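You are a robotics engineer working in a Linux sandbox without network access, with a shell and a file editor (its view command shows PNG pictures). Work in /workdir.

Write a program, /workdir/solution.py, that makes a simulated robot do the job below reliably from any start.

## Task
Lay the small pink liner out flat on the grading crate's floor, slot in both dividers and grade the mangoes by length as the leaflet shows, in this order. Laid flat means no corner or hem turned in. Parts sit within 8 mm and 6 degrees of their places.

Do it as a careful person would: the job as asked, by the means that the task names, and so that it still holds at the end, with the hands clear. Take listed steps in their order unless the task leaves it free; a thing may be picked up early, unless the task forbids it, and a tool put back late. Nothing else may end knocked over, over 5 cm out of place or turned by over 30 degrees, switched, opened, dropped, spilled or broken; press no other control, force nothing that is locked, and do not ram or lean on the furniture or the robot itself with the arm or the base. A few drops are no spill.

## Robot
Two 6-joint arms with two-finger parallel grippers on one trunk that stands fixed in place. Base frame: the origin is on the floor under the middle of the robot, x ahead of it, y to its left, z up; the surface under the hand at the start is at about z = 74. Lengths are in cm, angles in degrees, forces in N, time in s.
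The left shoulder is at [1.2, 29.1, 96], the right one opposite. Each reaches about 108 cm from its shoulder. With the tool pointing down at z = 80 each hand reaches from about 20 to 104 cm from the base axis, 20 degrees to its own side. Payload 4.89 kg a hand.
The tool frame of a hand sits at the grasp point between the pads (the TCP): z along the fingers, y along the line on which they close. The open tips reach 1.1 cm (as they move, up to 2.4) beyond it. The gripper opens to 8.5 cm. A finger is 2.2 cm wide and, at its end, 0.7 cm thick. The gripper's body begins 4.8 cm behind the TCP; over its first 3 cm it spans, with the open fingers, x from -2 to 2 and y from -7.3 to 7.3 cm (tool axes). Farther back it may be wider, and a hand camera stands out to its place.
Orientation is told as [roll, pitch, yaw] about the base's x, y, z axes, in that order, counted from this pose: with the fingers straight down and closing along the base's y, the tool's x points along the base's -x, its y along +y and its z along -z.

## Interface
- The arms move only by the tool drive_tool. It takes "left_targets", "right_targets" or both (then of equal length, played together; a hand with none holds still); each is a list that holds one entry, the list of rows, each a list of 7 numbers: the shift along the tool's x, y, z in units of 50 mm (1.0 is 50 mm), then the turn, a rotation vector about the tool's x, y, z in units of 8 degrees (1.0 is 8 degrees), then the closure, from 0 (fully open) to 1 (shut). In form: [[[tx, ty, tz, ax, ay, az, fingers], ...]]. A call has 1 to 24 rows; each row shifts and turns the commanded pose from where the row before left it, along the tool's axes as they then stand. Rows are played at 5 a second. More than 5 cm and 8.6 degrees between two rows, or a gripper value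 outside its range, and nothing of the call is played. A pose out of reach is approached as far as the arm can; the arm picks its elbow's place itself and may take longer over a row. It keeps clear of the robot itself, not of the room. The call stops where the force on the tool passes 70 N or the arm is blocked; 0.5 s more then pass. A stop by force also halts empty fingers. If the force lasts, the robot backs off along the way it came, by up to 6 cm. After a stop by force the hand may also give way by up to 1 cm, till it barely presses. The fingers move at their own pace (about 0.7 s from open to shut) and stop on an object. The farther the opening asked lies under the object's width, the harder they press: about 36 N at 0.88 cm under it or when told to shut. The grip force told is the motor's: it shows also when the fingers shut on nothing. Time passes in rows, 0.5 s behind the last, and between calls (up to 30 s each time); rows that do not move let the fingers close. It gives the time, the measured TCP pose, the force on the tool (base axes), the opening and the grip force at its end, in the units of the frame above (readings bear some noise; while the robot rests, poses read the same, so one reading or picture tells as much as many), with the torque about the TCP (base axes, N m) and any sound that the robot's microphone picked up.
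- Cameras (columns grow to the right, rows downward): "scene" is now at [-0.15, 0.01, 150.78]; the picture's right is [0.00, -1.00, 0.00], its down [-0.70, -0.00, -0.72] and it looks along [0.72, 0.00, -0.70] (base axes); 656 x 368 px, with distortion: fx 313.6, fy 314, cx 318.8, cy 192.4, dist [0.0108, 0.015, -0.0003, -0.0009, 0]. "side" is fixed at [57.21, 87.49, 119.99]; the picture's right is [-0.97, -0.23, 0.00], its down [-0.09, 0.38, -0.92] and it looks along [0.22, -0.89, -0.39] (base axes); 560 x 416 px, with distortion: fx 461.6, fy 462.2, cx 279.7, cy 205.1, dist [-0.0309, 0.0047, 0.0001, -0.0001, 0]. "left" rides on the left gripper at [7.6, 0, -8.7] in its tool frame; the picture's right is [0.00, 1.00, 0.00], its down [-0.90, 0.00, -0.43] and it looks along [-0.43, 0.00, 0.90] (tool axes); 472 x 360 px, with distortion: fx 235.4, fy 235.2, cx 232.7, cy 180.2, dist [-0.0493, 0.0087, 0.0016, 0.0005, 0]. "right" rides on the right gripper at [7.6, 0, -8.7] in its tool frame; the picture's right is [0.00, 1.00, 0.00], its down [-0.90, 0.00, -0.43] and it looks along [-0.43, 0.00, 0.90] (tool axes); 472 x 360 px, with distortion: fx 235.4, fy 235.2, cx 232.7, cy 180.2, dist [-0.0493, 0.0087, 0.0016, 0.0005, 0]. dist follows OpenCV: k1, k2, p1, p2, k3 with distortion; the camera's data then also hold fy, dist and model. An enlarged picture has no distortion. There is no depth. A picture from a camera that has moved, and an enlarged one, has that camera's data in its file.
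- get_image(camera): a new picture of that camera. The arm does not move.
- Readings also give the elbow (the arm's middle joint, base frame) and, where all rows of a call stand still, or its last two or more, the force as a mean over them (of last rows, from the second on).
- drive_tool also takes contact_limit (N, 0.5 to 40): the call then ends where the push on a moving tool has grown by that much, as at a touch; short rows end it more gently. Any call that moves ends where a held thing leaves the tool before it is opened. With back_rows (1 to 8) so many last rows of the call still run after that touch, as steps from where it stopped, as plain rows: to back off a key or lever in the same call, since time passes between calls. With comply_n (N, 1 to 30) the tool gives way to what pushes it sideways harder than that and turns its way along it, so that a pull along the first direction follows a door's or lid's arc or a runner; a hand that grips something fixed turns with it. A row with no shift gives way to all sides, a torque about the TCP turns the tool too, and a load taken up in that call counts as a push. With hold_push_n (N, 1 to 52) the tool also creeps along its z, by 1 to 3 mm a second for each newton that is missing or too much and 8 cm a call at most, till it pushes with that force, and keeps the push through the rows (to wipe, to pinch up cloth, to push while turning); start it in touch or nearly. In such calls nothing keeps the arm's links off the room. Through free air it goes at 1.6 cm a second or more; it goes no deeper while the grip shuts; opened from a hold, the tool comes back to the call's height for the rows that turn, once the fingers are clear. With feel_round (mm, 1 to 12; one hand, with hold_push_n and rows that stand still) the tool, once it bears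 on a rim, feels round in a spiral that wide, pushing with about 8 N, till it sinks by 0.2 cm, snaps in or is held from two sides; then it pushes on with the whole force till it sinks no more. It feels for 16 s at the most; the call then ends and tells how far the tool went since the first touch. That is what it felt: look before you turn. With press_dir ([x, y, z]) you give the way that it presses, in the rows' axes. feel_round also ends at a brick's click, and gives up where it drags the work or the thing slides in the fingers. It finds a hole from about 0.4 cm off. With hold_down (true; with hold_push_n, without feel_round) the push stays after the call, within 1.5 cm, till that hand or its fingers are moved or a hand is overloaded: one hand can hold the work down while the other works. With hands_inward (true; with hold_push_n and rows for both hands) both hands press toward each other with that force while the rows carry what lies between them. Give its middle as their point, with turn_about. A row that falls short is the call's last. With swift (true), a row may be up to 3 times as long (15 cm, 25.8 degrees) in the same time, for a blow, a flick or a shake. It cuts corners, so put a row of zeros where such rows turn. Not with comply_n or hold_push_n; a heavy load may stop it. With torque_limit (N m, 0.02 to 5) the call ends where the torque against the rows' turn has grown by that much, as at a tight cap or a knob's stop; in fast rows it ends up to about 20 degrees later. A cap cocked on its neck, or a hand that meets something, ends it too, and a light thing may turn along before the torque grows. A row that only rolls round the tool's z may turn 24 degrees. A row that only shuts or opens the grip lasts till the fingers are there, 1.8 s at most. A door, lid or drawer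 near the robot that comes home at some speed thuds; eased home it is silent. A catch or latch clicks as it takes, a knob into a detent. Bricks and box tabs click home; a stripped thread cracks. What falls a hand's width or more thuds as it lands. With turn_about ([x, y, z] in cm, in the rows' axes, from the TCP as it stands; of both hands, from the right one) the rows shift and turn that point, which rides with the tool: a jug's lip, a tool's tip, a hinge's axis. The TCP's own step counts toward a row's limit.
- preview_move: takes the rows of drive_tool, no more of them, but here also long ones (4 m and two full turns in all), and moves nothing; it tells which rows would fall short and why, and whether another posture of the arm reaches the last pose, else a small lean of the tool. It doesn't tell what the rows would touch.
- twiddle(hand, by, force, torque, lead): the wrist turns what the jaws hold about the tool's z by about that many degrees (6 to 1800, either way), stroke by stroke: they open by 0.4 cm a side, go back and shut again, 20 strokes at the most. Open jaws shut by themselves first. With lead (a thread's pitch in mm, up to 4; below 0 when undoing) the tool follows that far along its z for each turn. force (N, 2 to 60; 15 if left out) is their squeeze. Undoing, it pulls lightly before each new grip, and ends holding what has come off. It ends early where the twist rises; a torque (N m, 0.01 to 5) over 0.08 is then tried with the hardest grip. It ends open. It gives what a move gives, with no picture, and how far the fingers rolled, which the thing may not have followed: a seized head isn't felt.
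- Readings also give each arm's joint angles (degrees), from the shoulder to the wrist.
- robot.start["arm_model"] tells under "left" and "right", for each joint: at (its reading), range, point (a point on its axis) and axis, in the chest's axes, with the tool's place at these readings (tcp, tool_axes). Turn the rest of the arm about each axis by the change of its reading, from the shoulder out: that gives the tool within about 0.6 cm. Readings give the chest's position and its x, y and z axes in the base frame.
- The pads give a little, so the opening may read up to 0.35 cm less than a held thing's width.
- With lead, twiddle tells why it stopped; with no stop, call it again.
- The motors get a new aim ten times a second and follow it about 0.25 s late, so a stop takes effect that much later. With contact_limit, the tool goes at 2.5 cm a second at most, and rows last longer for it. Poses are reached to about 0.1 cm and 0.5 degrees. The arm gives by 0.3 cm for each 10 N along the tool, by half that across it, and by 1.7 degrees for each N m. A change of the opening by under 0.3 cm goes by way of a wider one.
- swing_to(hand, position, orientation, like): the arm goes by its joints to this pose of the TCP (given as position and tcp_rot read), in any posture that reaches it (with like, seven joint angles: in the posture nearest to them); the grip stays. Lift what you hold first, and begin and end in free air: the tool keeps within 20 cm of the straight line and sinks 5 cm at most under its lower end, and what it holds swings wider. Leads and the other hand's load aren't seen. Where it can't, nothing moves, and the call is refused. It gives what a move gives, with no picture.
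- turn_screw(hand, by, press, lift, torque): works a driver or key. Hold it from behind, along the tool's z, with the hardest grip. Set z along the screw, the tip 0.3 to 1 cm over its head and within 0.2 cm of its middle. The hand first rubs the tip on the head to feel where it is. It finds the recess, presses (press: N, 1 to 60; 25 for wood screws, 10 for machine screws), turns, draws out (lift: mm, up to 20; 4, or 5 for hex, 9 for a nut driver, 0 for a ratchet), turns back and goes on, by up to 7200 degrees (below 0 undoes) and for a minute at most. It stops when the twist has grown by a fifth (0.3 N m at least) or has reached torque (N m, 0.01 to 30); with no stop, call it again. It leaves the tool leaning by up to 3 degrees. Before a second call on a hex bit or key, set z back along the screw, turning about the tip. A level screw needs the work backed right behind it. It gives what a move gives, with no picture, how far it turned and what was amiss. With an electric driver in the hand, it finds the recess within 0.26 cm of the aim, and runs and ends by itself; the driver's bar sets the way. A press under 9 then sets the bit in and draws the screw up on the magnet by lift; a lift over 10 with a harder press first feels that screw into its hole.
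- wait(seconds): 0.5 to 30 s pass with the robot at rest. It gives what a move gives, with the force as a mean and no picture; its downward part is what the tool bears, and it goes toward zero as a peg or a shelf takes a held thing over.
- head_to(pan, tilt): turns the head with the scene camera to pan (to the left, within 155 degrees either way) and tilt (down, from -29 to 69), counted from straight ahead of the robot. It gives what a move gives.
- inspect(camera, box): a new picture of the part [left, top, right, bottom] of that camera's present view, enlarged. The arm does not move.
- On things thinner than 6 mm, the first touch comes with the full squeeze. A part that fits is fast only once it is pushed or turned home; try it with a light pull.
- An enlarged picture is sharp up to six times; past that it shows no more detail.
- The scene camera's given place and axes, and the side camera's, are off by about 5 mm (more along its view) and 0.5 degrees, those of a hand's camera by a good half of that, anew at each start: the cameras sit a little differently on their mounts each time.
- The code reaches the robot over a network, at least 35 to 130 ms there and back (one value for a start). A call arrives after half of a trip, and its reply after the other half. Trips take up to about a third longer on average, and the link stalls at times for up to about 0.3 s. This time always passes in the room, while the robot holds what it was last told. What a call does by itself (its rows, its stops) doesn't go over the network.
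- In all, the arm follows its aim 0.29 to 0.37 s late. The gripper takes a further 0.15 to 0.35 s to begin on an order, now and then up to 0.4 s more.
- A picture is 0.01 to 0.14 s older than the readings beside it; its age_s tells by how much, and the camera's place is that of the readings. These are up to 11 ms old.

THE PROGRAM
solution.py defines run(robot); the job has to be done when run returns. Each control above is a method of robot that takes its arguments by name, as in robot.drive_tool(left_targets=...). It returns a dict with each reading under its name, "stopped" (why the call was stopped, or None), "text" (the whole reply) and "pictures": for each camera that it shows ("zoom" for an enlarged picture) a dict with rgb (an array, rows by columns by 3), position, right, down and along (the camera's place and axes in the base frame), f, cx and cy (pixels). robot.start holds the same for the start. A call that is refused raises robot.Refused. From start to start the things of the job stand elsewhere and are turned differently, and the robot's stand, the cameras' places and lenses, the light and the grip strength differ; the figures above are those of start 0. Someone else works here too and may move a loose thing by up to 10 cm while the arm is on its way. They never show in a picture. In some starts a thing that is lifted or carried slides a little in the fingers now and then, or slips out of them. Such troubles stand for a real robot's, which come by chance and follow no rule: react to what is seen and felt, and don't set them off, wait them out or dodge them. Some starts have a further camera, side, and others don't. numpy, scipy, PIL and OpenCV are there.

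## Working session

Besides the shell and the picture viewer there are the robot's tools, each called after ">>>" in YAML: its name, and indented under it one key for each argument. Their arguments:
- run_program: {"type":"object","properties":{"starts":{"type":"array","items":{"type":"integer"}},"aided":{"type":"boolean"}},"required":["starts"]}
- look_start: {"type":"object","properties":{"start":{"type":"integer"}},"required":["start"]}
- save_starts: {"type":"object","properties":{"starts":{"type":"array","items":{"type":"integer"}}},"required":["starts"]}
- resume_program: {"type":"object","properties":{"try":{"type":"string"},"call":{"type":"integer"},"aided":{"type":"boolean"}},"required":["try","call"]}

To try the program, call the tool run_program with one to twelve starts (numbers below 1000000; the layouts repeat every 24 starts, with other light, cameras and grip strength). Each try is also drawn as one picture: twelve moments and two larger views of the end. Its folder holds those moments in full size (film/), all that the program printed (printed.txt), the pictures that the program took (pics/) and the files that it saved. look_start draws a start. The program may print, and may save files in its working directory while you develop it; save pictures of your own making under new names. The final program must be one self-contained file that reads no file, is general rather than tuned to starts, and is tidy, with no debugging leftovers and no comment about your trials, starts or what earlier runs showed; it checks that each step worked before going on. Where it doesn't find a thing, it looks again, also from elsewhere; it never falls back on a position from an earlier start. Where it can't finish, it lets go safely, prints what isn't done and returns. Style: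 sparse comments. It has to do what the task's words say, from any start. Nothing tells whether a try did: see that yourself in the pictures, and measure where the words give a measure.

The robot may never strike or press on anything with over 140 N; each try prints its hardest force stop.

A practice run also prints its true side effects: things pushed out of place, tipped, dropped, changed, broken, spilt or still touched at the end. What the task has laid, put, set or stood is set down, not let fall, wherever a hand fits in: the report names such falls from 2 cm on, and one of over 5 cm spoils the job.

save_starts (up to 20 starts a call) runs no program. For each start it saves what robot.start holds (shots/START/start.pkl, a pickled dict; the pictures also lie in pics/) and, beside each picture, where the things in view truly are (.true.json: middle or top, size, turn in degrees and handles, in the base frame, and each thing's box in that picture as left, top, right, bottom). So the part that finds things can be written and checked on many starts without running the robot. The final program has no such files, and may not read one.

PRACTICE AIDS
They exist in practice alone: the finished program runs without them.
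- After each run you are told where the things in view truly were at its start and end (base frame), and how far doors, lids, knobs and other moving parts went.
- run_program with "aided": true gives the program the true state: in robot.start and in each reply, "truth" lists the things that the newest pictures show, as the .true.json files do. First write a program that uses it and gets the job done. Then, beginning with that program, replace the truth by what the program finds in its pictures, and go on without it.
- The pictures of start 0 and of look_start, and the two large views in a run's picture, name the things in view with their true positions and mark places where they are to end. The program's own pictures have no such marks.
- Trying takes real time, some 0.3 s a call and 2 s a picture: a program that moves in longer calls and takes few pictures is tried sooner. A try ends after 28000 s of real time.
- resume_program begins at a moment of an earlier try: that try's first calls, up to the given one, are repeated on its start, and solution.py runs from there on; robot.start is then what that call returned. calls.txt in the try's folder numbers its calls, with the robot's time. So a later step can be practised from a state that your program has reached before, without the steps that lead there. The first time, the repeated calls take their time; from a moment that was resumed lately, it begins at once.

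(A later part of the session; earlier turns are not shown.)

```bash
cd /workdir; cat dev/q2.py
```

```text
# ---------------------------------------------------------------- pictures

def ramp(values, low, high):
    return np.clip((values - low) / (high - low), 0, 1)


def colour_maps(rgb):
    """How much each pixel looks like each kind of thing, from 0 to 1."""
    light = rgb.max(-1) + 6
    r, g, b = np.moveaxis(rgb, -1, 0) / light
    skin = ramp(g - r, 0.03, 0.22) * ramp(g - b, -0.05, 0.08)
    net = ramp(g - b, 0.25, 0.48) * ramp(g - r, -0.2, -0.08) * (1 - skin)
    orange = ramp(r - g, 0.32, 0.5) * ramp(g - b, -0.05, 0.15)
    return {'crate': ramp(g - b, 0.3, 0.55) * ramp(g - r, 0.25, 0.1),
            'yellow': ramp(g - b, 0.35, 0.6) * ramp(g - r, 0.0, -0.1),
            'liner': ramp(r - g, 0.18, 0.45) * ramp(b, 0.15, 0.35) * ramp(b - g, -0.4, -0.2),
            'divider': ramp(r - g, 0.22, 0.45) * ramp(g - b, -0.05, 0.15),
            'orange': orange,
            'window': 1 - orange,
            'net': cv2.morphologyEx(net, cv2.MORPH_CLOSE, np.ones((3, 3))),
            'skin': skin,
            'warm': ramp(r - b, 0.15, 0.35),
            'wood': ramp(r - b, 0.15, 0.3) * ramp(g - b, 0.5, 0.35) * ramp(light / np.percentile(light, 95), 0.4, 0.55),
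            'hole': -np.log(np.maximum(2 * rgb[..., 1] - rgb[..., 2], 20))}


class View:
    """An undistorted picture and the pose of its camera."""

    def __init__(self, picture, mount=np.eye(4)):
        self.lens = np.array([[picture['f'], 0, picture['cx']],
                              [0, picture.get('fy', picture['f']), picture['cy']], [0, 0, 1]], float)
        self.given = frame(picture['position'], np.transpose([picture[k] for k in ('right', 'down', 'along')]))
        self.pose = self.given @ mount
        rgb = cv2.undistort(np.ascontiguousarray(picture['rgb']), self.lens,
                            np.array(picture.get('dist', [0] * 5), float))
        self.maps = colour_maps(cv2.GaussianBlur(rgb.astype(np.float32), (0, 0), 0.6))
        self.maps['seen'] = np.pad(np.ones_like(self.maps['hole'][3:-3, 3:-3]), 3)

    @property
    def eye(self):
        return self.pose[:3, 3]

    def project(self, points):
        ahead = local(self.pose, points) @ self.lens.T
        return (ahead[..., :2] / np.maximum(ahead[..., 2:], 0.5)).astype(np.float32)

    def sample(self, name, points):
        pixels = self.project(points)
        return cv2.remap(self.maps[name], pixels.reshape(len(pixels), -1, 2), None,
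                         cv2.INTER_LINEAR).reshape(pixels.shape[:-1])

    def hide(self, points):
        hull = cv2.convexHull(self.project(points).round().astype(np.int32))
        cv2.fillConvexPoly(self.maps['seen'], hull, 0)
        cv2.polylines(self.maps['seen'], [hull], True, 0, 7)

    def hide_hand(self, pose, opening):
        finger = finger_outline(opening)
        linkage = np.vstack([finger[5:], (1.9, opening / 2 + 0.3, finger[4, 2]), (1.9, 0.8, -8)])
        pad = np.vstack([finger[:5], (1.1, opening / 2, finger[4, 2]), (1.1, *finger[5, 1:])])
        palm = np.array([(1.9, 0, -5.5), (1.9, 3, -5.5), (1.9, 3, -8), (1.9, 0, -8)])
        for side, part in product((-1, 1), (pad, linkage, palm)):
            self.hide(place(pose, np.vstack([part * (k, side, 1) for k in (-1, 1)])))

    def outline(self, points, count):
        """Spots along the silhouette of a convex thing, and the outward direction at each."""
        ring = points[cv2.convexHull(self.project(points), returnPoints=False)[:, 0]]
        sides = np.roll(ring, -1, 0) - ring
        normals = np.cross(sides, unit(ring - self.eye))
        lengths = np.linalg.norm(normals, axis=1)
        shares = np.sqrt(lengths * lengths.mean())
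        marks = np.interp((np.arange(count) + 0.5) / count, np.r_[0, np.cumsum(shares)] / shares.sum(),
                          np.arange(len(ring) + 1))
        index = marks.astype(int)
        return ring[index] + (marks - index)[:, None] * sides[index], unit(normals[index])

    def edges(self, name, spots, outward, reach):
        """Offset of the edge at each spot, how clear the edge is, and whether the spot is in sight."""
        offsets = np.linspace(-1.5, 1.5, 37) * reach
        points = spots[:, None] + offsets[:, None] * outward[:, None]
        profile, seen = self.sample(name, points), self.sample('seen', points) > 0.99
        width = int(np.clip(0.35 / (offsets[1] - offsets[0]), 2, 6))
        kernel = np.r_[np.ones(width), 0, -np.ones(width)][None] / width
        drop = (cv2.filter2D(profile, -1, kernel) * cv2.erode(seen.astype(np.uint8), np.ones(kernel.shape)))[:, 6:-6]
        best = (drop * (1 - 0.4 * (offsets[6:-6] / reach) ** 2)).argmax(1)
        near = np.abs(np.arange(25) - best[:, None]) <= 2
        strength = drop[np.arange(len(spots)), best]
        weights = near * np.maximum(drop - 0.7 * strength[:, None], 1e-6)
        return weights @ offsets[6:-6] / weights.sum(1), strength, seen[:, 12:-12].all(1)


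@dataclass
class Fit:
    pose: np.ndarray
    support: float
    in_sight: float


def fit(view, shape, pose, reach=1.5, free=(0, 1, 5)):
    """Move a shape, in the free ones of its six degrees of freedom, onto the edges that a view shows.

    A shape is a list of convex parts: (colour map, points, number of spots on the outline).
    """
    for span in np.geomspace(reach, 0.45, 6):
        found = []
        for name, points, count in shape:
            spots, outward = view.outline(place(pose, points), count)
            found.append((spots, outward, *view.edges(name, spots, outward, span)))
        spots, outward, offsets, strength, seen = map(np.concatenate, zip(*found))
        normals = outward @ pose[:3, :3]
        slopes = np.c_[normals, np.cross(local(pose, spots), normals) / 10][:, free]
        step, trust = np.zeros(6), ramp(strength, 0.15, 0.5)
        for scale in span * np.array([1.0, 0.6, 0.4, 0.4]):
            weighted = slopes.T * trust / (1 + ((offsets - slopes @ step[free,]) / scale) ** 2) ** 2
            step[free,] = np.linalg.solve(weighted @ slopes + 0.1 * np.eye(len(free)), weighted @ offsets)
        pose = pose @ frame(step[:3], Rotation.from_rotvec(step[3:] / 10).as_matrix())
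    pixel = np.linalg.norm(spots - view.eye, axis=1) / view.lens[0, 0]
    votes = trust * np.exp(-((offsets - slopes @ step[free,]) / (0.1 + pixel)) ** 2)
    return Fit(pose, votes[seen].sum() / max(seen.sum(), len(seen) / 3), seen.mean())


def best_fit(view, shape, guesses, **options):
    return max((fit(view, shape, guess, **options) for guess in guesses), key=lambda found: found.support)


def rounded_ring(half_x, half_y, radius, z):
    angles = np.radians(np.add.outer((0, 90, 180, 270), np.linspace(0.1, 89.9, 6)).ravel())
    ring = np.c_[np.cos(angles), np.sin(angles)]
    return np.c_[radius * ring + np.sign(ring) * (half_x - radius, half_y - radius), np.full(len(ring), z)]


HOLE_PITCH = np.array([3.497, 2.072, 0.0])
CRATE_RINGS = ((20.24, 14.52, 4.45, RIM - 0.2), (20.2, 14.5, 4.4, RIM - 1.8), (18.6, 12.9, 3.1, TABLE))
CRATE_SHAPE = [('crate', np.vstack([rounded_ring(*ring) for ring in CRATE_RINGS]), 120)]
LINER_SHAPE = [('liner', box(*LINER), 100)]
DIVIDER_SHAPE = [('divider', box(*DIVIDER), 80)]
DIVIDER_FACE = [('orange', box(*DIVIDER), 80)]
DIVIDER_WINDOWS = [('window', box(0.75, 0.01, 4.1) + (1.79 * k, 0, -0.55), 6) for k in range(-5, 6)]

# Rough templates: colour maps, height, length, width and how many finds to keep.
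CRATE_PATCH = (('yellow',), RIM - 2, 40, 29, 2)
LINED_CRATE_PATCH = (('yellow', 'liner'), RIM - 2, 40, 29, 2)
LINER_PATCH = (('liner',), TABLE, *LINER, 2)
HOLDER_PATCH = (('divider',), IN_HOLDER, 22, 6, 8)
MANGO_PATCH = (('net', 'skin'), FLOOR + 2, 10.5, 4.5, 13)

# Rings along a mango: x, y, z and radius, as fractions of its size.
MANGO_RINGS = (('net', 48, ((-0.402, -0.063, 0.121, 0.182), (-0.321, -0.032, 0.043, 0.371),
                            (-0.147, 0.011, 0.005, 0.472), (0.122, 0.011, 0.09, 0.497),
                            (0.287, -0.026, 0.121, 0.481), (0.363, -0.034, 0.107, 0.426))),
               ('skin', 10, ((-0.469, -0.133, -0.02, 0.065), (-0.416, -0.073, 0.01, 0.19))),
               ('skin', 16, ((0.357, -0.03, 0.303, 0.256), (0.419, -0.068, 0.109, 0.253), (0.476, -0.097, 0.159, 0.049))))


def mango_shape(grade, side):
    """The net, tip and stem end of a mango that lies on this side (1 or -1)."""
    angles = np.linspace(0, 2 * np.pi, 16, endpoint=False)
    size, shape = (grade.length, side * grade.width, grade.height), []
    for name, count, rings in MANGO_RINGS:
        x, y, z, radius = np.transpose(rings)[..., None]
        x = x + 0.06 * (side < 0) * (np.abs(np.abs(x) - 0.385) < 0.033)
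        across, up = radius * np.cos(angles), radius * np.sin(angles)
        points = np.stack([x + 0.035 * across - (0.152 * x + 0.013) * up, y + across, z + up], -1)
        shape.append((name, points.reshape(-1, 3) * size @ turned('y', grade.nod).T, count))
    return shape


def patches(view, names, z, length, width, limit):
    """Poses, best first, where a rectangle at that height stands out in the named colours."""
    x, y = np.meshgrid(np.arange(40, 135, 0.5), np.arange(-90, 80, 0.5))
    points = np.stack([x, y, np.full_like(x, z)], -1)
    plan = sum(view.sample(name, points) for name in names) * view.sample('seen', points)
    u, v = np.meshgrid(*[np.arange(-int(length * 1.3 + 6), int(length * 1.3 + 6) + 1) / 2] * 2)
    yaws, scores = np.arange(0, 180, 5 if length > 15 else 15), []
    for cos, sin in zip(np.cos(np.radians(yaws)), np.sin(np.radians(yaws))):
        gap = rounded_distance(u * cos + v * sin, v * cos - u * sin, length / 2, width / 2, 0)
        inside, around = ramp(gap, 0.25, -0.25), ramp(np.abs(gap - 1.7), 1.0, 0.5)
        scores.append(cv2.filter2D(plan, -1, inside / inside.sum() - around / around.sum(),
                                   borderType=cv2.BORDER_CONSTANT))
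    best, found = np.max(scores, 0), []
    while len(found) < limit and best.max() > 0.25:
        peak = np.unravel_index(best.argmax(), best.shape)
        found.append(level(x[peak], y[peak], z, yaws[np.argmax([score[peak] for score in scores])]))
        along, across, _ = np.moveaxis(np.abs(local(found[-1], points)), -1, 0)
        best[(along < 0.7 * length) & (across < 0.5 * width + 2)] = 0
    return found


def on_table(view, pose, length, width):
    """Whether bare wood shows around a rectangle."""
    corners = box(length + 6, width + 6)[[0, 2, 6, 4]]
    ring = place(pose, np.linspace(corners, np.roll(corners, 1, 0), 12))
    seen = view.sample('seen', ring)
    return (view.sample('wood', ring) * seen).sum() > 0.38 * max(seen.sum(), 16)


# ---------------------------------------------------------------- recognising

def floor_holes(view, crate):
    """The holes in the crate's floor that a view shows, and the pixels at their middles."""
    cells = np.array(list(product(range(-5, 6), range(-5, 6), [0])))
    inner = np.abs(cells).max(1) < 5
    grid = cells * HOLE_PITCH + (FLOOR + 0.1) * UP
    cross = grid[:, None] + np.array([(0, 0, 0), (0, 0.5, 0), (0, -0.5, 0), (0.5, 0, 0), (-0.5, 0, 0)]) * HOLE_PITCH

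    def match(pose):
        points = place(pose, cross)
        contrast = view.sample('hole', points) @ (1, -0.25, -0.25, -0.25, -0.25)
        return ((np.clip(contrast, 0, 0.3) - 0.1) * view.sample('seen', points).min(1)) @ (2 * inner - 1)

    shifts = product(np.linspace(-1.2, 1.2, 7), np.linspace(-1.0, 1.0, 9), range(-2, 3))
    crate = max((crate @ level(x, y, 0, yaw) for x, y, yaw in shifts), key=match)
    patch = np.array(list(product(np.linspace(-1.5, 1.5, 25), np.linspace(-0.9, 0.9, 19), [0])))
    middles = holes = grid[inner]
    for _ in range(3):
        points = place(crate, middles[:, None] + patch)
        values = view.sample('hole', points)
        low, high = np.percentile(values, (25, 92), axis=1, keepdims=True)
        weights = ramp((values - low) / (high - low + 1e-3), 0.3, 0.7) + 1e-6
        middles = middles + weights @ patch / weights.sum(1, keepdims=True)
    good = (view.sample('seen', points).min(1) > 0.99) & ((high - low)[:, 0] > 0.12)
    if good.any():
        good &= np.linalg.norm(middles - holes - np.median((middles - holes)[good], axis=0), axis=1) < 0.6
    return holes[good], view.project(place(crate, middles[good]))


def calibrate(views, crate):
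    """Crate pose and each hand camera's error of mounting, from (hand, view) pairs over the empty crate."""
    found = [floor_holes(view, crate) for _, view in views]
    if sum(len(holes) < 15 for holes, _ in found) > 1:
        return None

    def unpack(values):
        mounts = {hand: frame(v[:3], Rotation.from_rotvec(v[3:], degrees=True).as_matrix())
                  for hand, v in zip(SHOULDER, values[3:].reshape(2, 6))}
        return crate @ level(values[0], values[1], 0, values[2]), mounts

    def errors(values):
        pose, mounts = unpack(values)
        parts = [values[3:] / 0.35]
        for (hand, view), (holes, pixels) in zip(views, found):
            ahead = local(view.given @ mounts[hand], place(pose, holes)) @ view.lens.T
            parts.append(0.25 * np.arcsinh((ahead[:, :2] / ahead[:, 2:] - pixels).ravel() / 0.3))
        return np.concatenate(parts)

    result = least_squares(errors, np.zeros(15))
    return unpack(result.x) if np.percentile(np.abs(result.fun), 90) < 0.55 else None


def rib_contrast(view, crate):
    """How much the walls vary where the slots' ribs stand if the crate points this way."""
    points = place(crate, [[(slot + x, y, 82.3) for x in np.linspace(-1, 1, 11)]
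                           for slot, y in product(SLOTS, (-11.6, 11.6))])
    seen = view.sample('seen', points).min(1) > 0.99
    return view.sample('hole', points).std(1) @ seen / max(seen.sum(), 1)


def see_crate(view, guess):
    guesses = [at_height(pose, 0) @ level(x, y) for pose in patches(view, *LINED_CRATE_PATCH)
               for x, y in product((-4, 0, 4), repeat=2)]
    found = best_fit(view, CRATE_SHAPE, [guess] + guesses, reach=2.5)
    return facing(found.pose, yaw_of(guess)) if found.support > 0.4 and found.in_sight > 0.45 else None


def see_flat_liner(view, guess):
    """The liner's pose, if its whole outline lies open at the height of the guess."""
    guesses = [guess] + patches(view, ('liner',), guess[2, 3], *LINER, 1)
    found = best_fit(view, LINER_SHAPE, guesses, reach=2.5)
    corners = box(LINER[0] - 2, LINER[1] - 2)[[0, 2, 6, 4]]
    hems = place(found.pose, np.linspace(corners, np.roll(corners, 1, 0), 30))
    bare = (view.sample('liner', hems) < 0.25) & (view.sample('seen', hems) > 0.99)
    if found.support > 0.45 and found.in_sight > 0.7 and bare.sum() < 3:
        return facing(found.pose, yaw_of(guess))
    return None


def see_table_edge(view, sheet):
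    """A pose on the table's near edge, in front of the sheet and pointing into the table."""
    x, y = np.meshgrid(sheet[0, 3] + np.arange(-36, 0, 0.1), np.linspace(-18, 18, 73))
    points = np.stack([x, y + sheet[1, 3], np.full_like(x, TABLE)], -1)
    seen = cv2.erode(view.sample('seen', points), np.ones((1, 15))) > 0.99
    wood = view.sample('warm', points) * (cv2.dilate(view.sample('liner', points), np.ones((3, 9))) < 0.6)
    rise = cv2.filter2D(wood, -1, np.r_[-np.ones(6), 0, np.ones(6)][None] / 6) * seen
    clear = rise.max(1) > 0.4
    xs, ys = x[0, rise.argmax(1)][clear], y[clear, 0]
    near = np.abs(xs - np.median(xs)) < 1 if clear.any() else clear
    if near.sum() < 12:
        return None
    slope, offset = np.polyfit(ys[near], xs[near], 1)
    return level(offset, sheet[1, 3], TABLE, -np.degrees(np.arctan(slope)))


def see_spare_dividers(view, scene):
    fits = [fit(view, DIVIDER_SHAPE, at_height(pose, IN_HOLDER), 1.2)
            for pose in patches(view, ('divider',), IN_HOLDER + 3.4, 22, 1.0, 6) if not scene.in_crate(pose)]
    found = []
    for one in sorted(fits, key=lambda one: -one.support):
        if one.support > 0.35 and all(abs(local(pose, one.pose[:3, 3])[1]) > 2 for pose in found):
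            found.append(one.pose)
    return found


def slot_filled(view, slot):
    """Whether an orange top edge crosses the liner along this slot."""
    points = [[(x, y, DIVIDER[2] / 2) for y in np.linspace(-3.5, 3.5, 71)] for x in np.linspace(-5, 5, 21)]
    bluish = view.sample('hole', place(slot, points))
    beside = np.minimum(np.percentile(bluish[:, :30], 80, axis=1), np.percentile(bluish[:, 41:], 80, axis=1))
    return np.median(beside - bluish[:, 30:41].min(1)) > 0.3


def plain_to_see(view, mango, scene):
    """Whether a view looks steeply and with nothing in between at all of a mango."""
    grade = mango.grade
    top = place(mango.pose, list(product(np.linspace(-0.5, 0.5, 7) * (grade.length - 1.5),
                                         (1 - grade.width / 2, grade.width / 2 - 1), [0])))
    rays = top + np.linspace(0, 14, 29)[:, None, None] * unit(view.eye - top)
    return (unit(view.eye - mango.pose[:3, 3])[2] > 0.83 and view.sample('seen', top).min() > 0.99
            and Scene(scene.crate, scene.slotted).distance(rays).min() > -0.45)


def see_mangoes(view, scene, bay):
    """The mangoes that a view shows plainly in a bay or on the table, each with the grade that suits its outline."""
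    found = []
    berths = [scene.berth(bay, row) for row in ROWS] if bay else []
    for patch in patches(view, *MANGO_PATCH) + [mango.pose for mango in scene.mangoes] + berths:
        if (unit(view.eye - patch[:3, 3])[2] < 0.8 or scene.bay_of(patch) is not bay
                or any(apart(other.pose, patch) < 2.5 for other in found)):
            continue
        ground = FLOOR if bay else TABLE
        fits = {(grade, side): best_fit(view, mango_shape(grade, side),
                                        [at_height(patch, ground + grade.middle) @ level(yaw=turn) for turn in (0, 180)],
                                        reach=2.0) for grade, side in product(GRADES, (1, -1))}
        (grade, side), best = max(fits.items(), key=lambda item: item[1].support)
        mango = Mango(grade, best.pose, side)
        expected = any(agree(known.pose, mango.pose, 1.5, 15) for known in scene.of(grade))
        if (best.support > (0.36 if expected else 0.46) and plain_to_see(view, mango, scene)
                and all(apart(other.pose, mango.pose) > 3.5 for other in found)):
            found.append(mango)
    return found


class Eyes:
    """The cameras, and the arms as far as they carry them about."""

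    def __init__(self, robot, arms):
        self.robot, self.arms, self.mounts = robot, arms, {}

    def view(self, camera):
        view = View(self.robot.get_image(camera=camera)['pictures'][camera], self.mounts.get(camera, np.eye(4)))
        if camera in SHOULDER:
            view.hide_hand(self.arms.pose(camera), self.arms.width(camera))
        return view

    def view_from(self, hand, pose):
        if pose is not None:
            self.arms.travel(hand, pose, FULL_OPENING)
        return self.view(hand)

    def look(self, hand, target, distance, yaws=(0,)):
        self.arms.make_room(hand)
        return self.view_from(hand, view_pose(hand, target, distance, yaws, homeward(hand, target)))

    def look_sideways(self, hand, target, distance, slant):
        """Look from the hand's own side at what the other hand holds."""
        back = unit(np.array([-slant, np.sign(SHOULDER[hand][1]), 0]))
        yaw = np.degrees(np.arctan2(-back[1], -back[0]))
        return self.view_from(hand, view_pose(hand, target, distance, (yaw, yaw + 180), back, 50))

    def overviews(self):
        for hand in SHOULDER:
            self.arms.rest(hand)
        self.robot.head_to(pan=0, tilt=45)
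        yield self.view('scene')
        for hand, y in (('right', -40), ('right', -5), ('left', 30)):
            yield self.look(hand, np.array([85, y, TABLE]), 48)

    def sightings(self, template, crate=None):
        """Rough poses of what is like the template and not in the crate, from one overview after another."""
        for view in self.overviews():
            if crate is not None:
                view.hide(place(crate, CRATE_SHAPE[0][1]))
            yield from (pose for pose in patches(view, *template) if on_table(view, pose, *template[2:4]))
```

```bash
cd /workdir; ls; ls runs 2>/dev/null | tail -30; cat dev/dbg.py
```

```text
__pycache__
dev
pics
runs
shots
solution.py
start0
044_start142
045_start136
045_start142
046_start200
046_start201
046_start202
046_start203
046_start204
046_start205
046_start206
046_start207
046_start208
046_start209
046_start210
046_start211
047_start204
048_start200
049_start200
049_start207
050_start200
051_start200
052_start201
053_start211
054_start200
054_start204
054_start207
054_start211
055_start204
056_start204
057_start204


import pickle, builtins, sys, functools, time as _time
_LOG = open('log.txt', 'w', buffering=1)
_S = dict(log=[], truth=[], t=0.0, job=None, n=0, calls=0)
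def L(*a): builtins.print('%5.0f' % _S['t'], *a, file=_LOG)
def _p(P): return 'None' if P is None else '(%.2f %.2f %.1f %.1f)' % (*P[:3, 3], yaw_of(P))
def _true(name, near=None):
    out = []
    for t in _S['truth']:
        if name not in t['name']: continue
        if 'own_corners' in t:
            K = np.array(t['own_corners']); d = K[1] + K[2] - K[0] - K[3]
            out.append((level(*K.mean(0), np.degrees(np.arctan2(d[1], d[0]))), 'z%.1f open%.2f' % (t['top_z'], t['lies_open'])))
        elif 'top' in t: out.append((level(*t['top'][:2], 0, t['yaw']), ''))
        else: out.append((level(*t['centre'], t['yaw']), t['name'][:3] + ' t%d' % t['tilt']))
    return min(out, key=lambda o: apart(o[0], near)) if out else None
def _err(name, P, period=180):
    o = None if P is None else _true(name, P)
    if o is None: return _p(P)
    return _p(P) + ' err[%.2f %.2f %.2f %.1f] %s' % (*local(o[0], P[:3, 3]), wrap(yaw_of(P) - yaw_of(o[0]), period), o[1])
class _Robot:
    def __init__(s, r): s.r = r; s.start = r.start; s.Refused = r.Refused
    def __getattr__(s, name):
        def call(**k):
            r = getattr(s.r, name)(**k); _S['calls'] += 1
            _S['t'] = r.get('time_s', _S['t'])
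            if name == 'drive_tool' and (r['stopped'] or 'reach' in r['text'] or 'body' in r['text']):
                h = 'left' if 'left_targets' in k else 'right'
                L('  !', h, 'call', _S['calls'], sys._getframe(2).f_code.co_name, repr(r['stopped'])[:110], '' if r['stopped'] else r['text'][:160].replace('\n', ' '), r[h + '_position'], r[h + '_force'])
            if name == 'get_image':
                _S['truth'] = r.get('truth', []); _S['n'] += 1; a = _S['job'].arms
                f = sys._getframe(2)
                while f.f_code.co_name in ('view', 'view_from', 'look', 'inner'): f = f.f_back
                _S['log'].append(dict(tag=f.f_code.co_name, camera=k['camera'], truth=_S['truth'], call=_S['calls'], tools={h: a.pose(h) for h in SHOULDER}, widths={h: a.width(h) for h in SHOULDER},
                                      mounts=dict(_S['job'].eyes.mounts), scene=pickle.dumps(dict(crate=_S['job'].scene.crate, slotted=_S['job'].scene.slotted, mangoes=[(m.grade.name, m.pose, m.side) for m in _S['job'].scene.mangoes]))))
            return r
        return call
def _wrap(owner, name, show):
    f = owner[name] if isinstance(owner, dict) else getattr(owner, name)
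    def inner(*a, **k):
        r = f(*a, **k)
        try: L('c%d p%d' % (_S['calls'], _S['n'] - 1), name, show(r, *a))
        except Exception as x: L(name, 'LOGFAIL', repr(x))
        return r
    if isinstance(owner, dict): owner[name] = inner
    else: setattr(owner, name, inner)
_G = globals(); _fits = []
_bf = best_fit
def best_fit(*a, **k):
    r = _bf(*a, **k); _fits.append(r); del _fits[:-1]; return r
_f0 = fit
def fit(*a, **k):
    r = _f0(*a, **k); who = sys._getframe(1).f_code.co_name
    if who in ('slide', 'take_mango', 'look_into_bay'): L('  fit', who, 'sup %.2f seen %.2f shift %.2f turn %.1f' % (r.support, r.in_sight, apart(r.pose, a[2]), wrap(yaw_of(r.pose) - yaw_of(a[2]))))
    return r
_sup = lambda: 'sup %.2f seen %.2f' % (_fits[-1].support, _fits[-1].in_sight)
_wrap(_G, 'see_crate', lambda r, *a: _err('floor', r) + ' ' + _sup())
_wrap(_G, 'floor_holes', lambda r, *a: len(r[0]))
_wrap(_G, 'calibrate', lambda r, *a: r and _err('floor', r[0]))
_wrap(Job, 'orient_crate', lambda r, *a: _err('floor', r, 360))
_wrap(_G, 'see_flat_liner', lambda r, *a: _err('liner', r) + ' ' + _sup())
_wrap(_G, 'see_table_edge', lambda r, *a: _p(r))
_wrap(Job, 'scoop', lambda r, j, *a: (r, j.arms.width('left')))
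_wrap(_G, 'see_spare_dividers', lambda r, *a: [_err('divider', p) for p in r])
_wrap(_G, 'slot_filled', lambda r, v, s: (bool(r), _err('divider', s)))
_wrap(_G, 'divider_hop', lambda r, s, h, src, x: (h, x, round(float(r.value), 2)))
_wrap(Job, 'take_divider', lambda r, j, s, hop: (r, j.arms.width(hop.hand)))
_wrap(Job, 'see_grasp', lambda r, j, h, g: _err('divider', j.arms.pose(h) @ np.linalg.inv(r)) + ' change %s ' % (np.linalg.inv(r)[:3, 3] - np.linalg.inv(g)[:3, 3]).round(2) + _sup())
_wrap(Arms, 'touch', lambda r, a, h, *x: '%s left %.2f F %s' % (sys._getframe(2).f_code.co_name, r, a.state[h + '_force']))
_wrap(Arms, 'grip_softly', lambda r, a, h, w: (r, 'w %.2f of %.2f' % (a.width(h), w), a.squeeze(h)))
def _m(m, sc):
    s = m.grade.name[:3] + ('' if m.side > 0 else '~')
    o = _true('mango', m.pose)
    e = '' if o is None else ' e[%.1f %.1f %.0f %s]' % (*local(o[0], m.pose[:3, 3])[:2], wrap(yaw_of(m.pose) - yaw_of(o[0])), o[1] if o[1][:3] != m.grade.name[:3] else o[1][4:])
    if sc.in_crate(m.pose): return s + '<%.2f %.2f %.1f>' % (local(sc.crate, m.pose[:3, 3])[0] - m.grade.bay, local(sc.crate, m.pose[:3, 3])[1], wrap(yaw_of(m.pose) - yaw_of(sc.crate))) + e
    return s + '(%.0f %.0f)' % tuple(m.pose[:2, 3]) + e
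_wrap(_G, 'see_mangoes', lambda r, v, sc, b: ' '.join(_m(m, sc) for m in r))
_cm = Job.carry_mango
def _carry(j, m, hop, planner):
    L('CARRY', m.grade.name, _p(m.pose), '->', _p(hop.goal), hop.hand, '%.2f' % hop.value, Rotation.from_matrix(hop.grasp[:3, :3] @ DOWN).as_euler('yxz', degrees=True).round(), 'call', _S['calls'])
    r = _cm(j, m, hop, planner)
    if not r: L('CARRY FAILED')
    return r
Job.carry_mango = _carry
_ji = Job.__init__
def _init(j, r): _ji(j, r); _S['job'] = j
Job.__init__ = _init
_run = run
def run(robot):
    try: _run(_Robot(robot))
    finally:
        L('END')
        try:
            r = robot.get_image(camera='scene'); _S['log'].append(dict(tag='end', camera='scene', truth=r.get('truth', []), tools={}, widths={}))
        finally: pickle.dump(_S['log'], open('log.pkl', 'wb'))
```

```bash
cd /workdir/runs; for r in 055_start204 056_start204 057_start204; do echo == $r; ls $r; cat $r/printed.txt | head -40; tail -12 $r/calls.txt; done; echo; sed -n 100,135p 054_start204/calls.txt; grep -n "grip_softly\|CARRY\|!" 054_start204/log.txt | head -40
```

```text
== 055_start204
calls.txt
film
film.png
printed.txt
solution.py
{'right_position': [79.25, -9.86, 88.08], 'right_tcp_rot': [-0.1, 0.0, -89.7], 'right_gripper_width': 5.8, 'right_gripper_force': 0.0, 'right_force': [0.5, 1.5, -0.3], 'stopped': None}
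127 281.5 s get_image
128 285.9 s drive_tool
129 288.4 s drive_tool
130 291.0 s drive_tool
131 293.0 s drive_tool
132 294.1 s drive_tool
133 298.9 s drive_tool
134 304.3 s drive_tool
135 306.2 s drive_tool
136 307.7 s drive_tool
137 309.1 s drive_tool
138 310.9 s drive_tool
== 056_start204
calls.txt
film
film.png
printed.txt
solution.py
{'right_position': [78.19, -9.72, 78.42], 'right_tcp_rot': [12.1, -5.7, -90.8], 'right_gripper_width': 5.8, 'right_gripper_force': 0.0, 'right_force': [0.4, 1.4, -0.2], 'stopped': None}
130 291.0 s drive_tool
131 293.0 s drive_tool
132 294.1 s drive_tool
133 298.9 s drive_tool
134 304.3 s drive_tool
135 306.2 s drive_tool
136 307.7 s drive_tool
137 309.1 s drive_tool
138 310.9 s drive_tool
139 311.0 s get_image
140 312.3 s drive_tool
141 313.9 s drive_tool
== 057_start204
calls.txt
film
film.png
pics
printed.txt
solution.py
start 285.9 [68.16, -44.0, 77.02] 6.24 0.0 None
pinch 288.4 [68.17, -44.01, 76.97] 4.67 0.0 stopped in row 2 (right hand): the held thing left the tool; the commanded pose is now the measured one

right_joint angles: [-14.3, 35.6, 0.0, 102.9, 138.5, 90.1, -16.4]
right_elbow: [30.05, -47.13, 130.63]
right joints allow a turn about the tool's z of: [190.0, -150.0]
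chest position: [0.0, 0.01, 96.01]
chest axes: [[1.0, 0.0, 0.0], [0.0, 1.0, 0.0], [0.0, 0.0, 1.0]]
head pan, tilt: [-0.1, 44.9]
stopped in row 2 (right hand): the held thing left the tool; the commanded pose is now the measured one
wait 289.4 [68.17, -44.02, 76.97] 4.62 0.2 None
wait 290.5 [68.17, -44.02, 76.97] 4.62 0.4 None
wait 291.5 [68.17, -44.02, 76.97] 4.62 0.0 None
[{'name': 'medium netted mango', 'centre': [84.3, -35.1, 76.3], 'size': [10.2, 5.3, 4.9], 'yaw': -178.0, 'tilt': 6, 'foot_top_z': [73.3, 79.3]}, {'name': 'medium netted mango', 'centre': [68.2, -44.0, 76.3], 'size': [10.2, 5.3, 4.9], 'yaw': 2.0, 'tilt': 6, 'foot_top_z': [73.3, 79.3]}, {'name': 'medium netted mango', 'centre': [98.0, -53.1, 76.3], 'size': [10.2, 5.3, 4.9], 'yaw': 12.0, 'tilt': 6, 'foot_top_z': [73.3, 79.3]}]
122 269.7 s drive_tool
123 271.4 s drive_tool
124 274.2 s drive_tool
125 276.1 s drive_tool
126 281.5 s drive_tool
127 281.5 s get_image
128 285.9 s drive_tool
129 288.4 s drive_tool
130 289.4 s wait
131 290.5 s wait
132 291.5 s wait
133 291.6 s get_image

100 215.5 s drive_tool
101 218.8 s drive_tool
102 218.8 s get_image
103 222.7 s drive_tool
104 223.7 s drive_tool
105 223.8 s get_image
106 228.1 s drive_tool
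107 228.1 s get_image
108 232.4 s drive_tool
109 234.4 s drive_tool
110 236.3 s drive_tool
111 241.6 s drive_tool
112 242.6 s drive_tool
113 248.1 s drive_tool
114 250.0 s drive_tool
115 251.4 s drive_tool
116 252.8 s drive_tool
117 258.3 s drive_tool
118 260.7 s drive_tool
119 260.8 s get_image
120 266.3 s drive_tool
121 268.7 s drive_tool
122 269.7 s drive_tool
123 271.4 s drive_tool
124 274.2 s drive_tool
125 276.1 s drive_tool
126 281.5 s drive_tool
127 281.5 s get_image
128 285.9 s drive_tool
129 288.4 s drive_tool
130 291.0 s drive_tool
131 293.0 s drive_tool
132 294.1 s drive_tool
133 298.9 s drive_tool
134 304.3 s drive_tool
135 306.2 s drive_tool
```

```bash
cd /workdir/runs; grep -h "grip_softly" 046_*/log.txt | awk '{$1="";print}' | sort -k6 | awk '{print $4,$5,$6,$7,$8,$9,$10}' | sort | uniq -c | sort -k6,6 -k4,4 | head -130
```

```text
      1 (True, 'w 4.31 of 4.18', 5.8) 
      1 (True, 'w 4.38 of 4.18', 5.2) 
      1 (True, 'w 4.38 of 4.18', 7.0) 
      1 (True, 'w 4.39 of 4.18', 6.2) 
      1 (True, 'w 4.39 of 4.18', 6.7) 
      1 (True, 'w 4.39 of 4.18', 6.9) 
      1 (True, 'w 4.40 of 4.18', 12.2) 
      1 (True, 'w 4.40 of 4.18', 5.9) 
      1 (True, 'w 4.40 of 4.18', 6.7) 
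      1 (True, 'w 4.41 of 4.18', 5.7) 
      1 (True, 'w 4.41 of 4.18', 6.5) 
      1 (True, 'w 4.42 of 4.18', 11.0) 
      1 (True, 'w 4.42 of 4.18', 5.3) 
      1 (True, 'w 4.42 of 4.18', 5.5) 
      1 (True, 'w 4.42 of 4.18', 6.8) 
      1 (True, 'w 4.44 of 4.18', 11.6) 
      1 (True, 'w 4.44 of 4.18', 7.9) 
      1 (True, 'w 4.45 of 4.18', 13.3) 
      1 (True, 'w 4.46 of 4.18', 11.2) 
      1 (True, 'w 4.47 of 4.18', 8.8) 
      1 (True, 'w 4.47 of 4.18', 8.9) 
      1 (True, 'w 4.47 of 4.18', 9.3) 
      1 (True, 'w 4.47 of 4.18', 9.4) 
      1 (True, 'w 4.49 of 4.18', 11.8) 
      1 (True, 'w 4.49 of 4.18', 8.8) 
      1 (True, 'w 4.49 of 4.18', 8.9) 
      1 (True, 'w 4.49 of 4.18', 9.7) 
      1 (True, 'w 4.50 of 4.18', 9.7) 
      1 (True, 'w 4.51 of 4.18', 9.3) 
      1 (True, 'w 4.52 of 4.18', 12.7) 
      1 (True, 'w 4.52 of 4.18', 7.5) 
      1 (True, 'w 4.53 of 4.18', 11.9) 
      1 (True, 'w 4.54 of 4.18', 10.5) 
      1 (True, 'w 4.56 of 4.18', 11.2) 
      1 (True, 'w 4.56 of 4.18', 11.3) 
      1 (True, 'w 4.56 of 4.18', 14.0) 
      1 (True, 'w 4.57 of 4.18', 11.6) 
      1 (True, 'w 4.57 of 4.18', 14.0) 
      1 (True, 'w 4.59 of 4.18', 13.8) 
      1 (True, 'w 4.59 of 4.18', 8.3) 
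      1 (True, 'w 4.60 of 4.18', 13.0) 
      1 (True, 'w 4.61 of 4.18', 10.7) 
      1 (True, 'w 4.61 of 4.18', 12.3) 
      1 (True, 'w 4.62 of 4.18', 10.9) 
      1 (True, 'w 4.63 of 4.18', 9.9) 
      1 (True, 'w 4.64 of 4.18', 9.7) 
      1 (True, 'w 4.69 of 4.18', 7.9) 
      1 (True, 'w 4.51 of 4.61', 10.9) 
      1 (True, 'w 4.76 of 4.61', 10.0) 
      1 (True, 'w 4.76 of 4.61', 5.5) 
      1 (True, 'w 4.77 of 4.61', 5.0) 
      1 (True, 'w 4.82 of 4.61', 10.8) 
      1 (True, 'w 4.83 of 4.61', 15.6) 
      1 (True, 'w 4.85 of 4.61', 12.5) 
      1 (True, 'w 4.87 of 4.61', 10.6) 
      1 (True, 'w 4.87 of 4.61', 12.7) 
      1 (True, 'w 4.87 of 4.61', 14.2) 
      1 (True, 'w 4.87 of 4.61', 9.9) 
      1 (True, 'w 4.90 of 4.61', 7.9) 
      1 (True, 'w 4.91 of 4.61', 9.4) 
      1 (True, 'w 4.92 of 4.61', 11.5) 
      1 (True, 'w 4.92 of 4.61', 12.4) 
      1 (True, 'w 4.93 of 4.61', 10.8) 
      1 (True, 'w 4.93 of 4.61', 11.1) 
      1 (True, 'w 4.93 of 4.61', 12.0) 
      1 (True, 'w 4.93 of 4.61', 9.2) 
      1 (True, 'w 4.94 of 4.61', 10.2) 
      1 (True, 'w 4.94 of 4.61', 12.4) 
      1 (True, 'w 4.95 of 4.61', 11.0) 
      1 (True, 'w 4.95 of 4.61', 11.4) 
      1 (True, 'w 4.95 of 4.61', 12.9) 
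      1 (True, 'w 4.95 of 4.61', 13.9) 
      1 (True, 'w 4.95 of 4.61', 8.7) 
      1 (True, 'w 4.96 of 4.61', 11.0) 
      1 (True, 'w 4.96 of 4.61', 6.4) 
      1 (True, 'w 4.96 of 4.61', 6.5) 
      1 (True, 'w 4.96 of 4.61', 9.1) 
      1 (True, 'w 4.97 of 4.61', 10.4) 
      1 (True, 'w 4.97 of 4.61', 12.4) 
      1 (True, 'w 4.97 of 4.61', 14.2) 
      1 (True, 'w 4.98 of 4.61', 11.5) 
      1 (True, 'w 4.99 of 4.61', 11.8) 
      1 (True, 'w 4.99 of 4.61', 13.0) 
      1 (True, 'w 4.99 of 4.61', 14.1) 
      1 (True, 'w 5.00 of 4.61', 11.3) 
      1 (True, 'w 5.00 of 4.61', 11.9) 
      1 (True, 'w 5.00 of 4.61', 12.7) 
      1 (True, 'w 5.00 of 4.61', 13.3) 
      1 (True, 'w 5.00 of 4.61', 7.8) 
      1 (True, 'w 5.01 of 4.61', 14.2) 
      1 (True, 'w 5.02 of 4.61', 12.0) 
      1 (True, 'w 5.04 of 4.61', 12.7) 
      1 (True, 'w 5.04 of 4.61', 13.9) 
      1 (True, 'w 5.05 of 4.61', 11.4) 
      1 (True, 'w 5.05 of 4.61', 13.2) 
      1 (True, 'w 5.08 of 4.61', 9.7) 
      1 (True, 'w 4.91 of 5.06', 11.2) 
      1 (True, 'w 5.24 of 5.06', 5.1) 
      1 (True, 'w 5.27 of 5.06', 5.0) 
      1 (True, 'w 5.28 of 5.06', 12.0) 
      1 (True, 'w 5.28 of 5.06', 6.9) 
      1 (True, 'w 5.30 of 5.06', 10.8) 
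      1 (True, 'w 5.31 of 5.06', 10.6) 
      1 (True, 'w 5.32 of 5.06', 10.9) 
      1 (True, 'w 5.33 of 5.06', 15.2) 
      1 (True, 'w 5.33 of 5.06', 15.3) 
      1 (True, 'w 5.34 of 5.06', 8.8) 
      1 (True, 'w 5.35 of 5.06', 10.6) 
      1 (True, 'w 5.35 of 5.06', 10.8) 
      1 (True, 'w 5.35 of 5.06', 11.3) 
      1 (True, 'w 5.35 of 5.06', 11.8) 
      1 (True, 'w 5.37 of 5.06', 11.0) 
      1 (True, 'w 5.37 of 5.06', 11.8) 
      1 (True, 'w 5.38 of 5.06', 11.1) 
      1 (True, 'w 5.38 of 5.06', 11.7) 
      1 (True, 'w 5.38 of 5.06', 8.9) 
      1 (True, 'w 5.39 of 5.06', 10.3) 
      1 (True, 'w 5.39 of 5.06', 10.6) 
      1 (True, 'w 5.39 of 5.06', 10.7) 
      1 (True, 'w 5.39 of 5.06', 11.0) 
      1 (True, 'w 5.39 of 5.06', 11.1) 
      1 (True, 'w 5.39 of 5.06', 12.0) 
      1 (True, 'w 5.39 of 5.06', 12.5) 
      1 (True, 'w 5.39 of 5.06', 9.2) 
      1 (True, 'w 5.40 of 5.06', 11.4) 
      1 (True, 'w 5.40 of 5.06', 11.6) 
      1 (True, 'w 5.40 of 5.06', 11.7) 
      1 (True, 'w 5.40 of 5.06', 12.5) 
      1 (True, 'w 5.40 of 5.06', 8.8) 
      1 (True, 'w 5.40 of 5.06', 9.5) 
```

```bash
cd /workdir/runs; ls | tr '\n' ' '; echo; for d in 04[0-5]_* 03[0-9]_*; do n=$(wc -l < $d/printed.txt); if [ $n -gt 3 ]; then echo "$d $n"; fi; done; ls ../dev/x*.py
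```

```text
003_start0 004_start0 005_start0 006_start0 007_start0 007_start10 007_start15 007_start18 008_start0 008_start10 008_start12 008_start15 008_start18 008_start20 008_start21 008_start22 008_start23 008_start3 009_start0 009_start10 009_start15 009_start18 009_start20 009_start21 010_start0 010_start10 010_start15 010_start18 011_start0 011_start10 011_start15 011_start18 011_start20 011_start23 012_start0 012_start20 012_start23 013_start0 013_start20 013_start23 014_start0 014_start20 014_start23 015_start0 015_start10 015_start15 015_start18 015_start20 015_start23 016_start0 016_start13 016_start16 016_start4 017_start0 017_start13 017_start16 017_start4 018_start0 019_start0 019_start16 019_start4 020_start0 020_start13 020_start16 020_start6 020_start7 020_start9 021_start0 021_start13 021_start16 021_start6 021_start7 021_start9 022_start0 022_start13 022_start16 022_start6 022_start7 022_start9 023_start1 023_start11 023_start13 023_start16 023_start19 023_start2 023_start4 023_start6 023_start7 023_start9 024_start0 024_start10 024_start18 024_start20 025_start0 025_start10 025_start20 026_start13 027_start6 028_start6 029_start6 030_start0 031_start1 031_start11 031_start13 031_start14 031_start16 031_start17 031_start2 031_start21 031_start5 031_start6 031_start8 031_start9 032_start0 032_start16 032_start21 033_start0 033_start16 034_start123 034_start124 034_start127 034_start130 034_start132 034_start133 034_start135 034_start136 034_start138 034_start139 034_start140 034_start142 035_start142 036_start142 037_start142 038_start142 039_start142 040_start142 041_start142 042_start142 043_start124 043_start136 043_start140 043_start142 044_start136 044_start142 045_start136 045_start142 046_start200 046_start201 046_start202 046_start203 046_start204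 046_start205 046_start206 046_start207 046_start208 046_start209 046_start210 046_start211 047_start204 048_start200 049_start200 049_start207 050_start200 051_start200 052_start201 053_start211 054_start200 054_start204 054_start207 054_start211 055_start204 056_start204 057_start204 
040_start142 23
041_start142 5
042_start142 6
032_start0 8
032_start16 9
032_start21 9
033_start0 5
033_start16 5
038_start142 6
039_start142 15
../dev/x1.py
../dev/x2.py
../dev/x3.py
../dev/x4.py
../dev/x5.py
../dev/x6.py
../dev/x7.py
../dev/x8.py
```

```bash
cd /workdir/runs; cat 054_start204/printed.txt | head -40; echo; cat 054_start211/printed.txt | head; grep -n "grip_softly\|CARRY\|!" 046_start204/log.txt 046_start208/log.txt | head -60
```

```text
046_start204/log.txt:13:   51   ! left call 26 touch "stopped in row 20 (left hand): the force on the tool changed by as much as was asked; the commanded pose now   [80.04, 35.67, 75.19] [-0.5, 0.1, 0.4]
046_start204/log.txt:21:  124   ! right call 54 touch "stopped in row 20 (right hand): the force on the tool changed by as much as was asked; the commanded pose now  [78.43, -8.25, 75.97] [0.6, 0.8, 1.8]
046_start204/log.txt:43:  210   ! left call 100 touch "stopped in row 19 (left hand): the force on the tool changed by as much as was asked; the commanded pose now   [79.87, -4.02, 87.56] [0.4, 1.0, -4.3]
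046_start208/log.txt:13:   53   ! left call 28 touch "stopped in row 20 (left hand): the force on the tool changed by as much as was asked; the commanded pose now   [80.02, 40.43, 75.18] [-0.5, 0.1, 1.6]
046_start208/log.txt:21:  123   ! right call 51 touch "stopped in row 20 (right hand): the force on the tool changed by as much as was asked; the commanded pose now  [80.36, -4.65, 75.98] [0.6, 1.7, 0.9]
046_start208/log.txt:52:  298 CARRY long (96.36 -39.58 76.5 175.8) -> (90.96 3.52 77.3 -179.3) right -0.48 [-12.  20. 180.] call 128
046_start208/log.txt:55:  313 c133 p31 grip_softly (True, 'w 5.40 of 5.06', 11.4)
046_start208/log.txt:60:  346 CARRY long (69.27 -27.81 76.5 23.9) -> (91.15 -11.68 77.3 -179.3) right -0.69 [-12. -24. 180.] call 145
046_start208/log.txt:63:  360 c150 p34 grip_softly (True, 'w 5.41 of 5.06', 11.1)
046_start208/log.txt:67:  386 CARRY long (91.77 -11.37 77.3 -179.9) -> (91.15 -11.68 77.3 -179.3) right -0.82 [-18. -24. 180.] call 160
046_start208/log.txt:70:  402 c165 p36 grip_softly (True, 'w 5.38 of 5.06', 11.1)
046_start208/log.txt:71:  405   ! right call 167 touch "stopped in row 3 (right hand): the force on the tool changed by as much as was asked; the commanded pose now   [90.85, -11.18, 78.68] [0.2, -0.8, 1.0]
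046_start208/log.txt:76:  424 CARRY long (80.36 -47.75 76.5 -2.8) -> (91.06 -4.08 77.3 -179.3) right -0.58 [12.  0. -0.] call 175
046_start208/log.txt:79:  433 c179 p39 grip_softly (True, 'w 5.32 of 5.06', 10.9)
046_start208/log.txt:84:  461 CARRY medium (83.78 -28.61 76.3 173.6) -> (78.12 3.37 77.1 -179.3) right -0.42 [  0.  16. 180.] call 190
046_start208/log.txt:87:  475 c195 p42 grip_softly (True, 'w 5.00 of 4.61', 13.3)
046_start208/log.txt:91:  499 CARRY medium (77.83 4.04 77.1 179.3) -> (78.12 3.37 77.1 -179.3) right -0.97 [  0.  24. 180.] call 204
046_start208/log.txt:94:  519 c209 p44 grip_softly (True, 'w 4.76 of 4.61', 5.5)
046_start208/log.txt:95:  522   ! right call 211 touch "stopped in row 3 (right hand): the force on the tool changed by as much as was asked; the commanded pose now   [78.12, 2.65, 78.43] [-0.9, 0.3, 1.1]
046_start208/log.txt:100:  542 CARRY medium (68.00 -38.31 76.3 -3.4) -> (78.30 -11.83 77.1 -179.3) right -0.58 [ 0. 24. -0.] call 219
046_start208/log.txt:103:  551 c223 p47 grip_softly (True, 'w 4.93 of 4.61', 9.2)
046_start208/log.txt:107:  573 CARRY medium (78.39 -11.76 77.1 176.8) -> (78.30 -11.83 77.1 -179.3) right -0.54 [  0. -24. 180.] call 232
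046_start208/log.txt:110:  590   ! right call 237 grip 'stopped in row 2 (right hand): the held thing left the tool; the commanded pose is now the measured one'  [78.38, -11.32, 78.39] [0.0, 0.6, 0.0]
046_start208/log.txt:111:  592 c238 p49 grip_softly (True, 'w 4.51 of 4.61', 10.9)
046_start208/log.txt:115:  605 CARRY medium (78.32 -11.05 77.1 -180.0) -> (78.30 -11.83 77.1 -179.3) right -0.54 [  0. -24. 180.] call 245
046_start208/log.txt:118:  622 c250 p51 grip_softly (True, 'w 4.77 of 4.61', 5.0)
046_start208/log.txt:122:  636 CARRY medium (78.49 -11.36 77.1 -178.7) -> (78.30 -11.83 77.1 -179.3) right -0.54 [  0. -24. 180.] call 257
046_start208/log.txt:125:  651 c262 p53 grip_softly (True, 'w 4.76 of 4.61', 10.0)
046_start208/log.txt:130:  668 CARRY medium (98.03 -51.38 76.3 8.2) -> (78.21 -4.23 77.1 -179.3) right -0.37 [  6.  -4. 180.] call 271
046_start208/log.txt:133:  687 c277 p56 grip_softly (True, 'w 4.95 of 4.61', 11.4)
046_start208/log.txt:134:  704   ! right call 282 touch "stopped in row 4 (right hand): the force on the tool changed by as much as was asked; the commanded pose now   [78.34, -4.16, 78.43] [-0.8, 0.1, 0.9]
046_start208/log.txt:139:  727 CARRY short (80.24 -38.02 76.1 178.8) -> (67.40 -11.96 76.9 -179.3) right -0.42 [  0. -16. 180.] call 291
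046_start208/log.txt:142:  736 c295 p59 grip_softly (True, 'w 4.50 of 4.18', 9.7)
046_start208/log.txt:143:  749   ! right call 299 touch "stopped in row 4 (right hand): the force on the tool changed by as much as was asked; the commanded pose now   [67.32, -11.45, 78.58] [-0.2, 0.8, 0.2]
046_start208/log.txt:148:  770 CARRY short (65.23 -49.08 76.1 175.0) -> (67.22 3.24 76.9 -179.3) right -0.44 [  0.  20. 180.] call 307
046_start208/log.txt:151:  779 c311 p62 grip_softly (True, 'w 4.41 of 4.18', 5.7)
046_start208/log.txt:152:  792   ! right call 315 touch "stopped in row 3 (right hand): the force on the tool changed by as much as was asked; the commanded pose now   [67.14, 2.73, 78.74] [-0.4, 0.6, 0.3]
046_start208/log.txt:157:  817 CARRY short (102.31 -27.99 76.1 -32.9) -> (91.32 -37.82 76.1 -32.9) right -0.68 [-18.   4.   0.] call 324
046_start208/log.txt:160:  831 c329 p65 grip_softly (True, 'w 4.56 of 4.18', 14.0)
046_start208/log.txt:161:  842   ! right call 333 touch "stopped in row 6 (right hand): the force on the tool changed by as much as was asked; the commanded pose now   [91.02, -37.8, 77.36] [0.1, -0.1, 0.7]
046_start208/log.txt:165:  855 CARRY short (91.48 -37.76 76.1 -34.3) -> (67.31 -4.36 76.9 -179.3) right -0.30 [  0.   0. 180.] call 340
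046_start208/log.txt:168:  863 c344 p68 grip_softly (True, 'w 4.57 of 4.18', 11.6)
046_start208/log.txt:169:  879   ! right call 349 touch "stopped in row 5 (right hand): the force on the tool changed by as much as was asked; the commanded pose now   [67.24, -4.3, 77.74] [-0.3, -0.6, 0.5]
```

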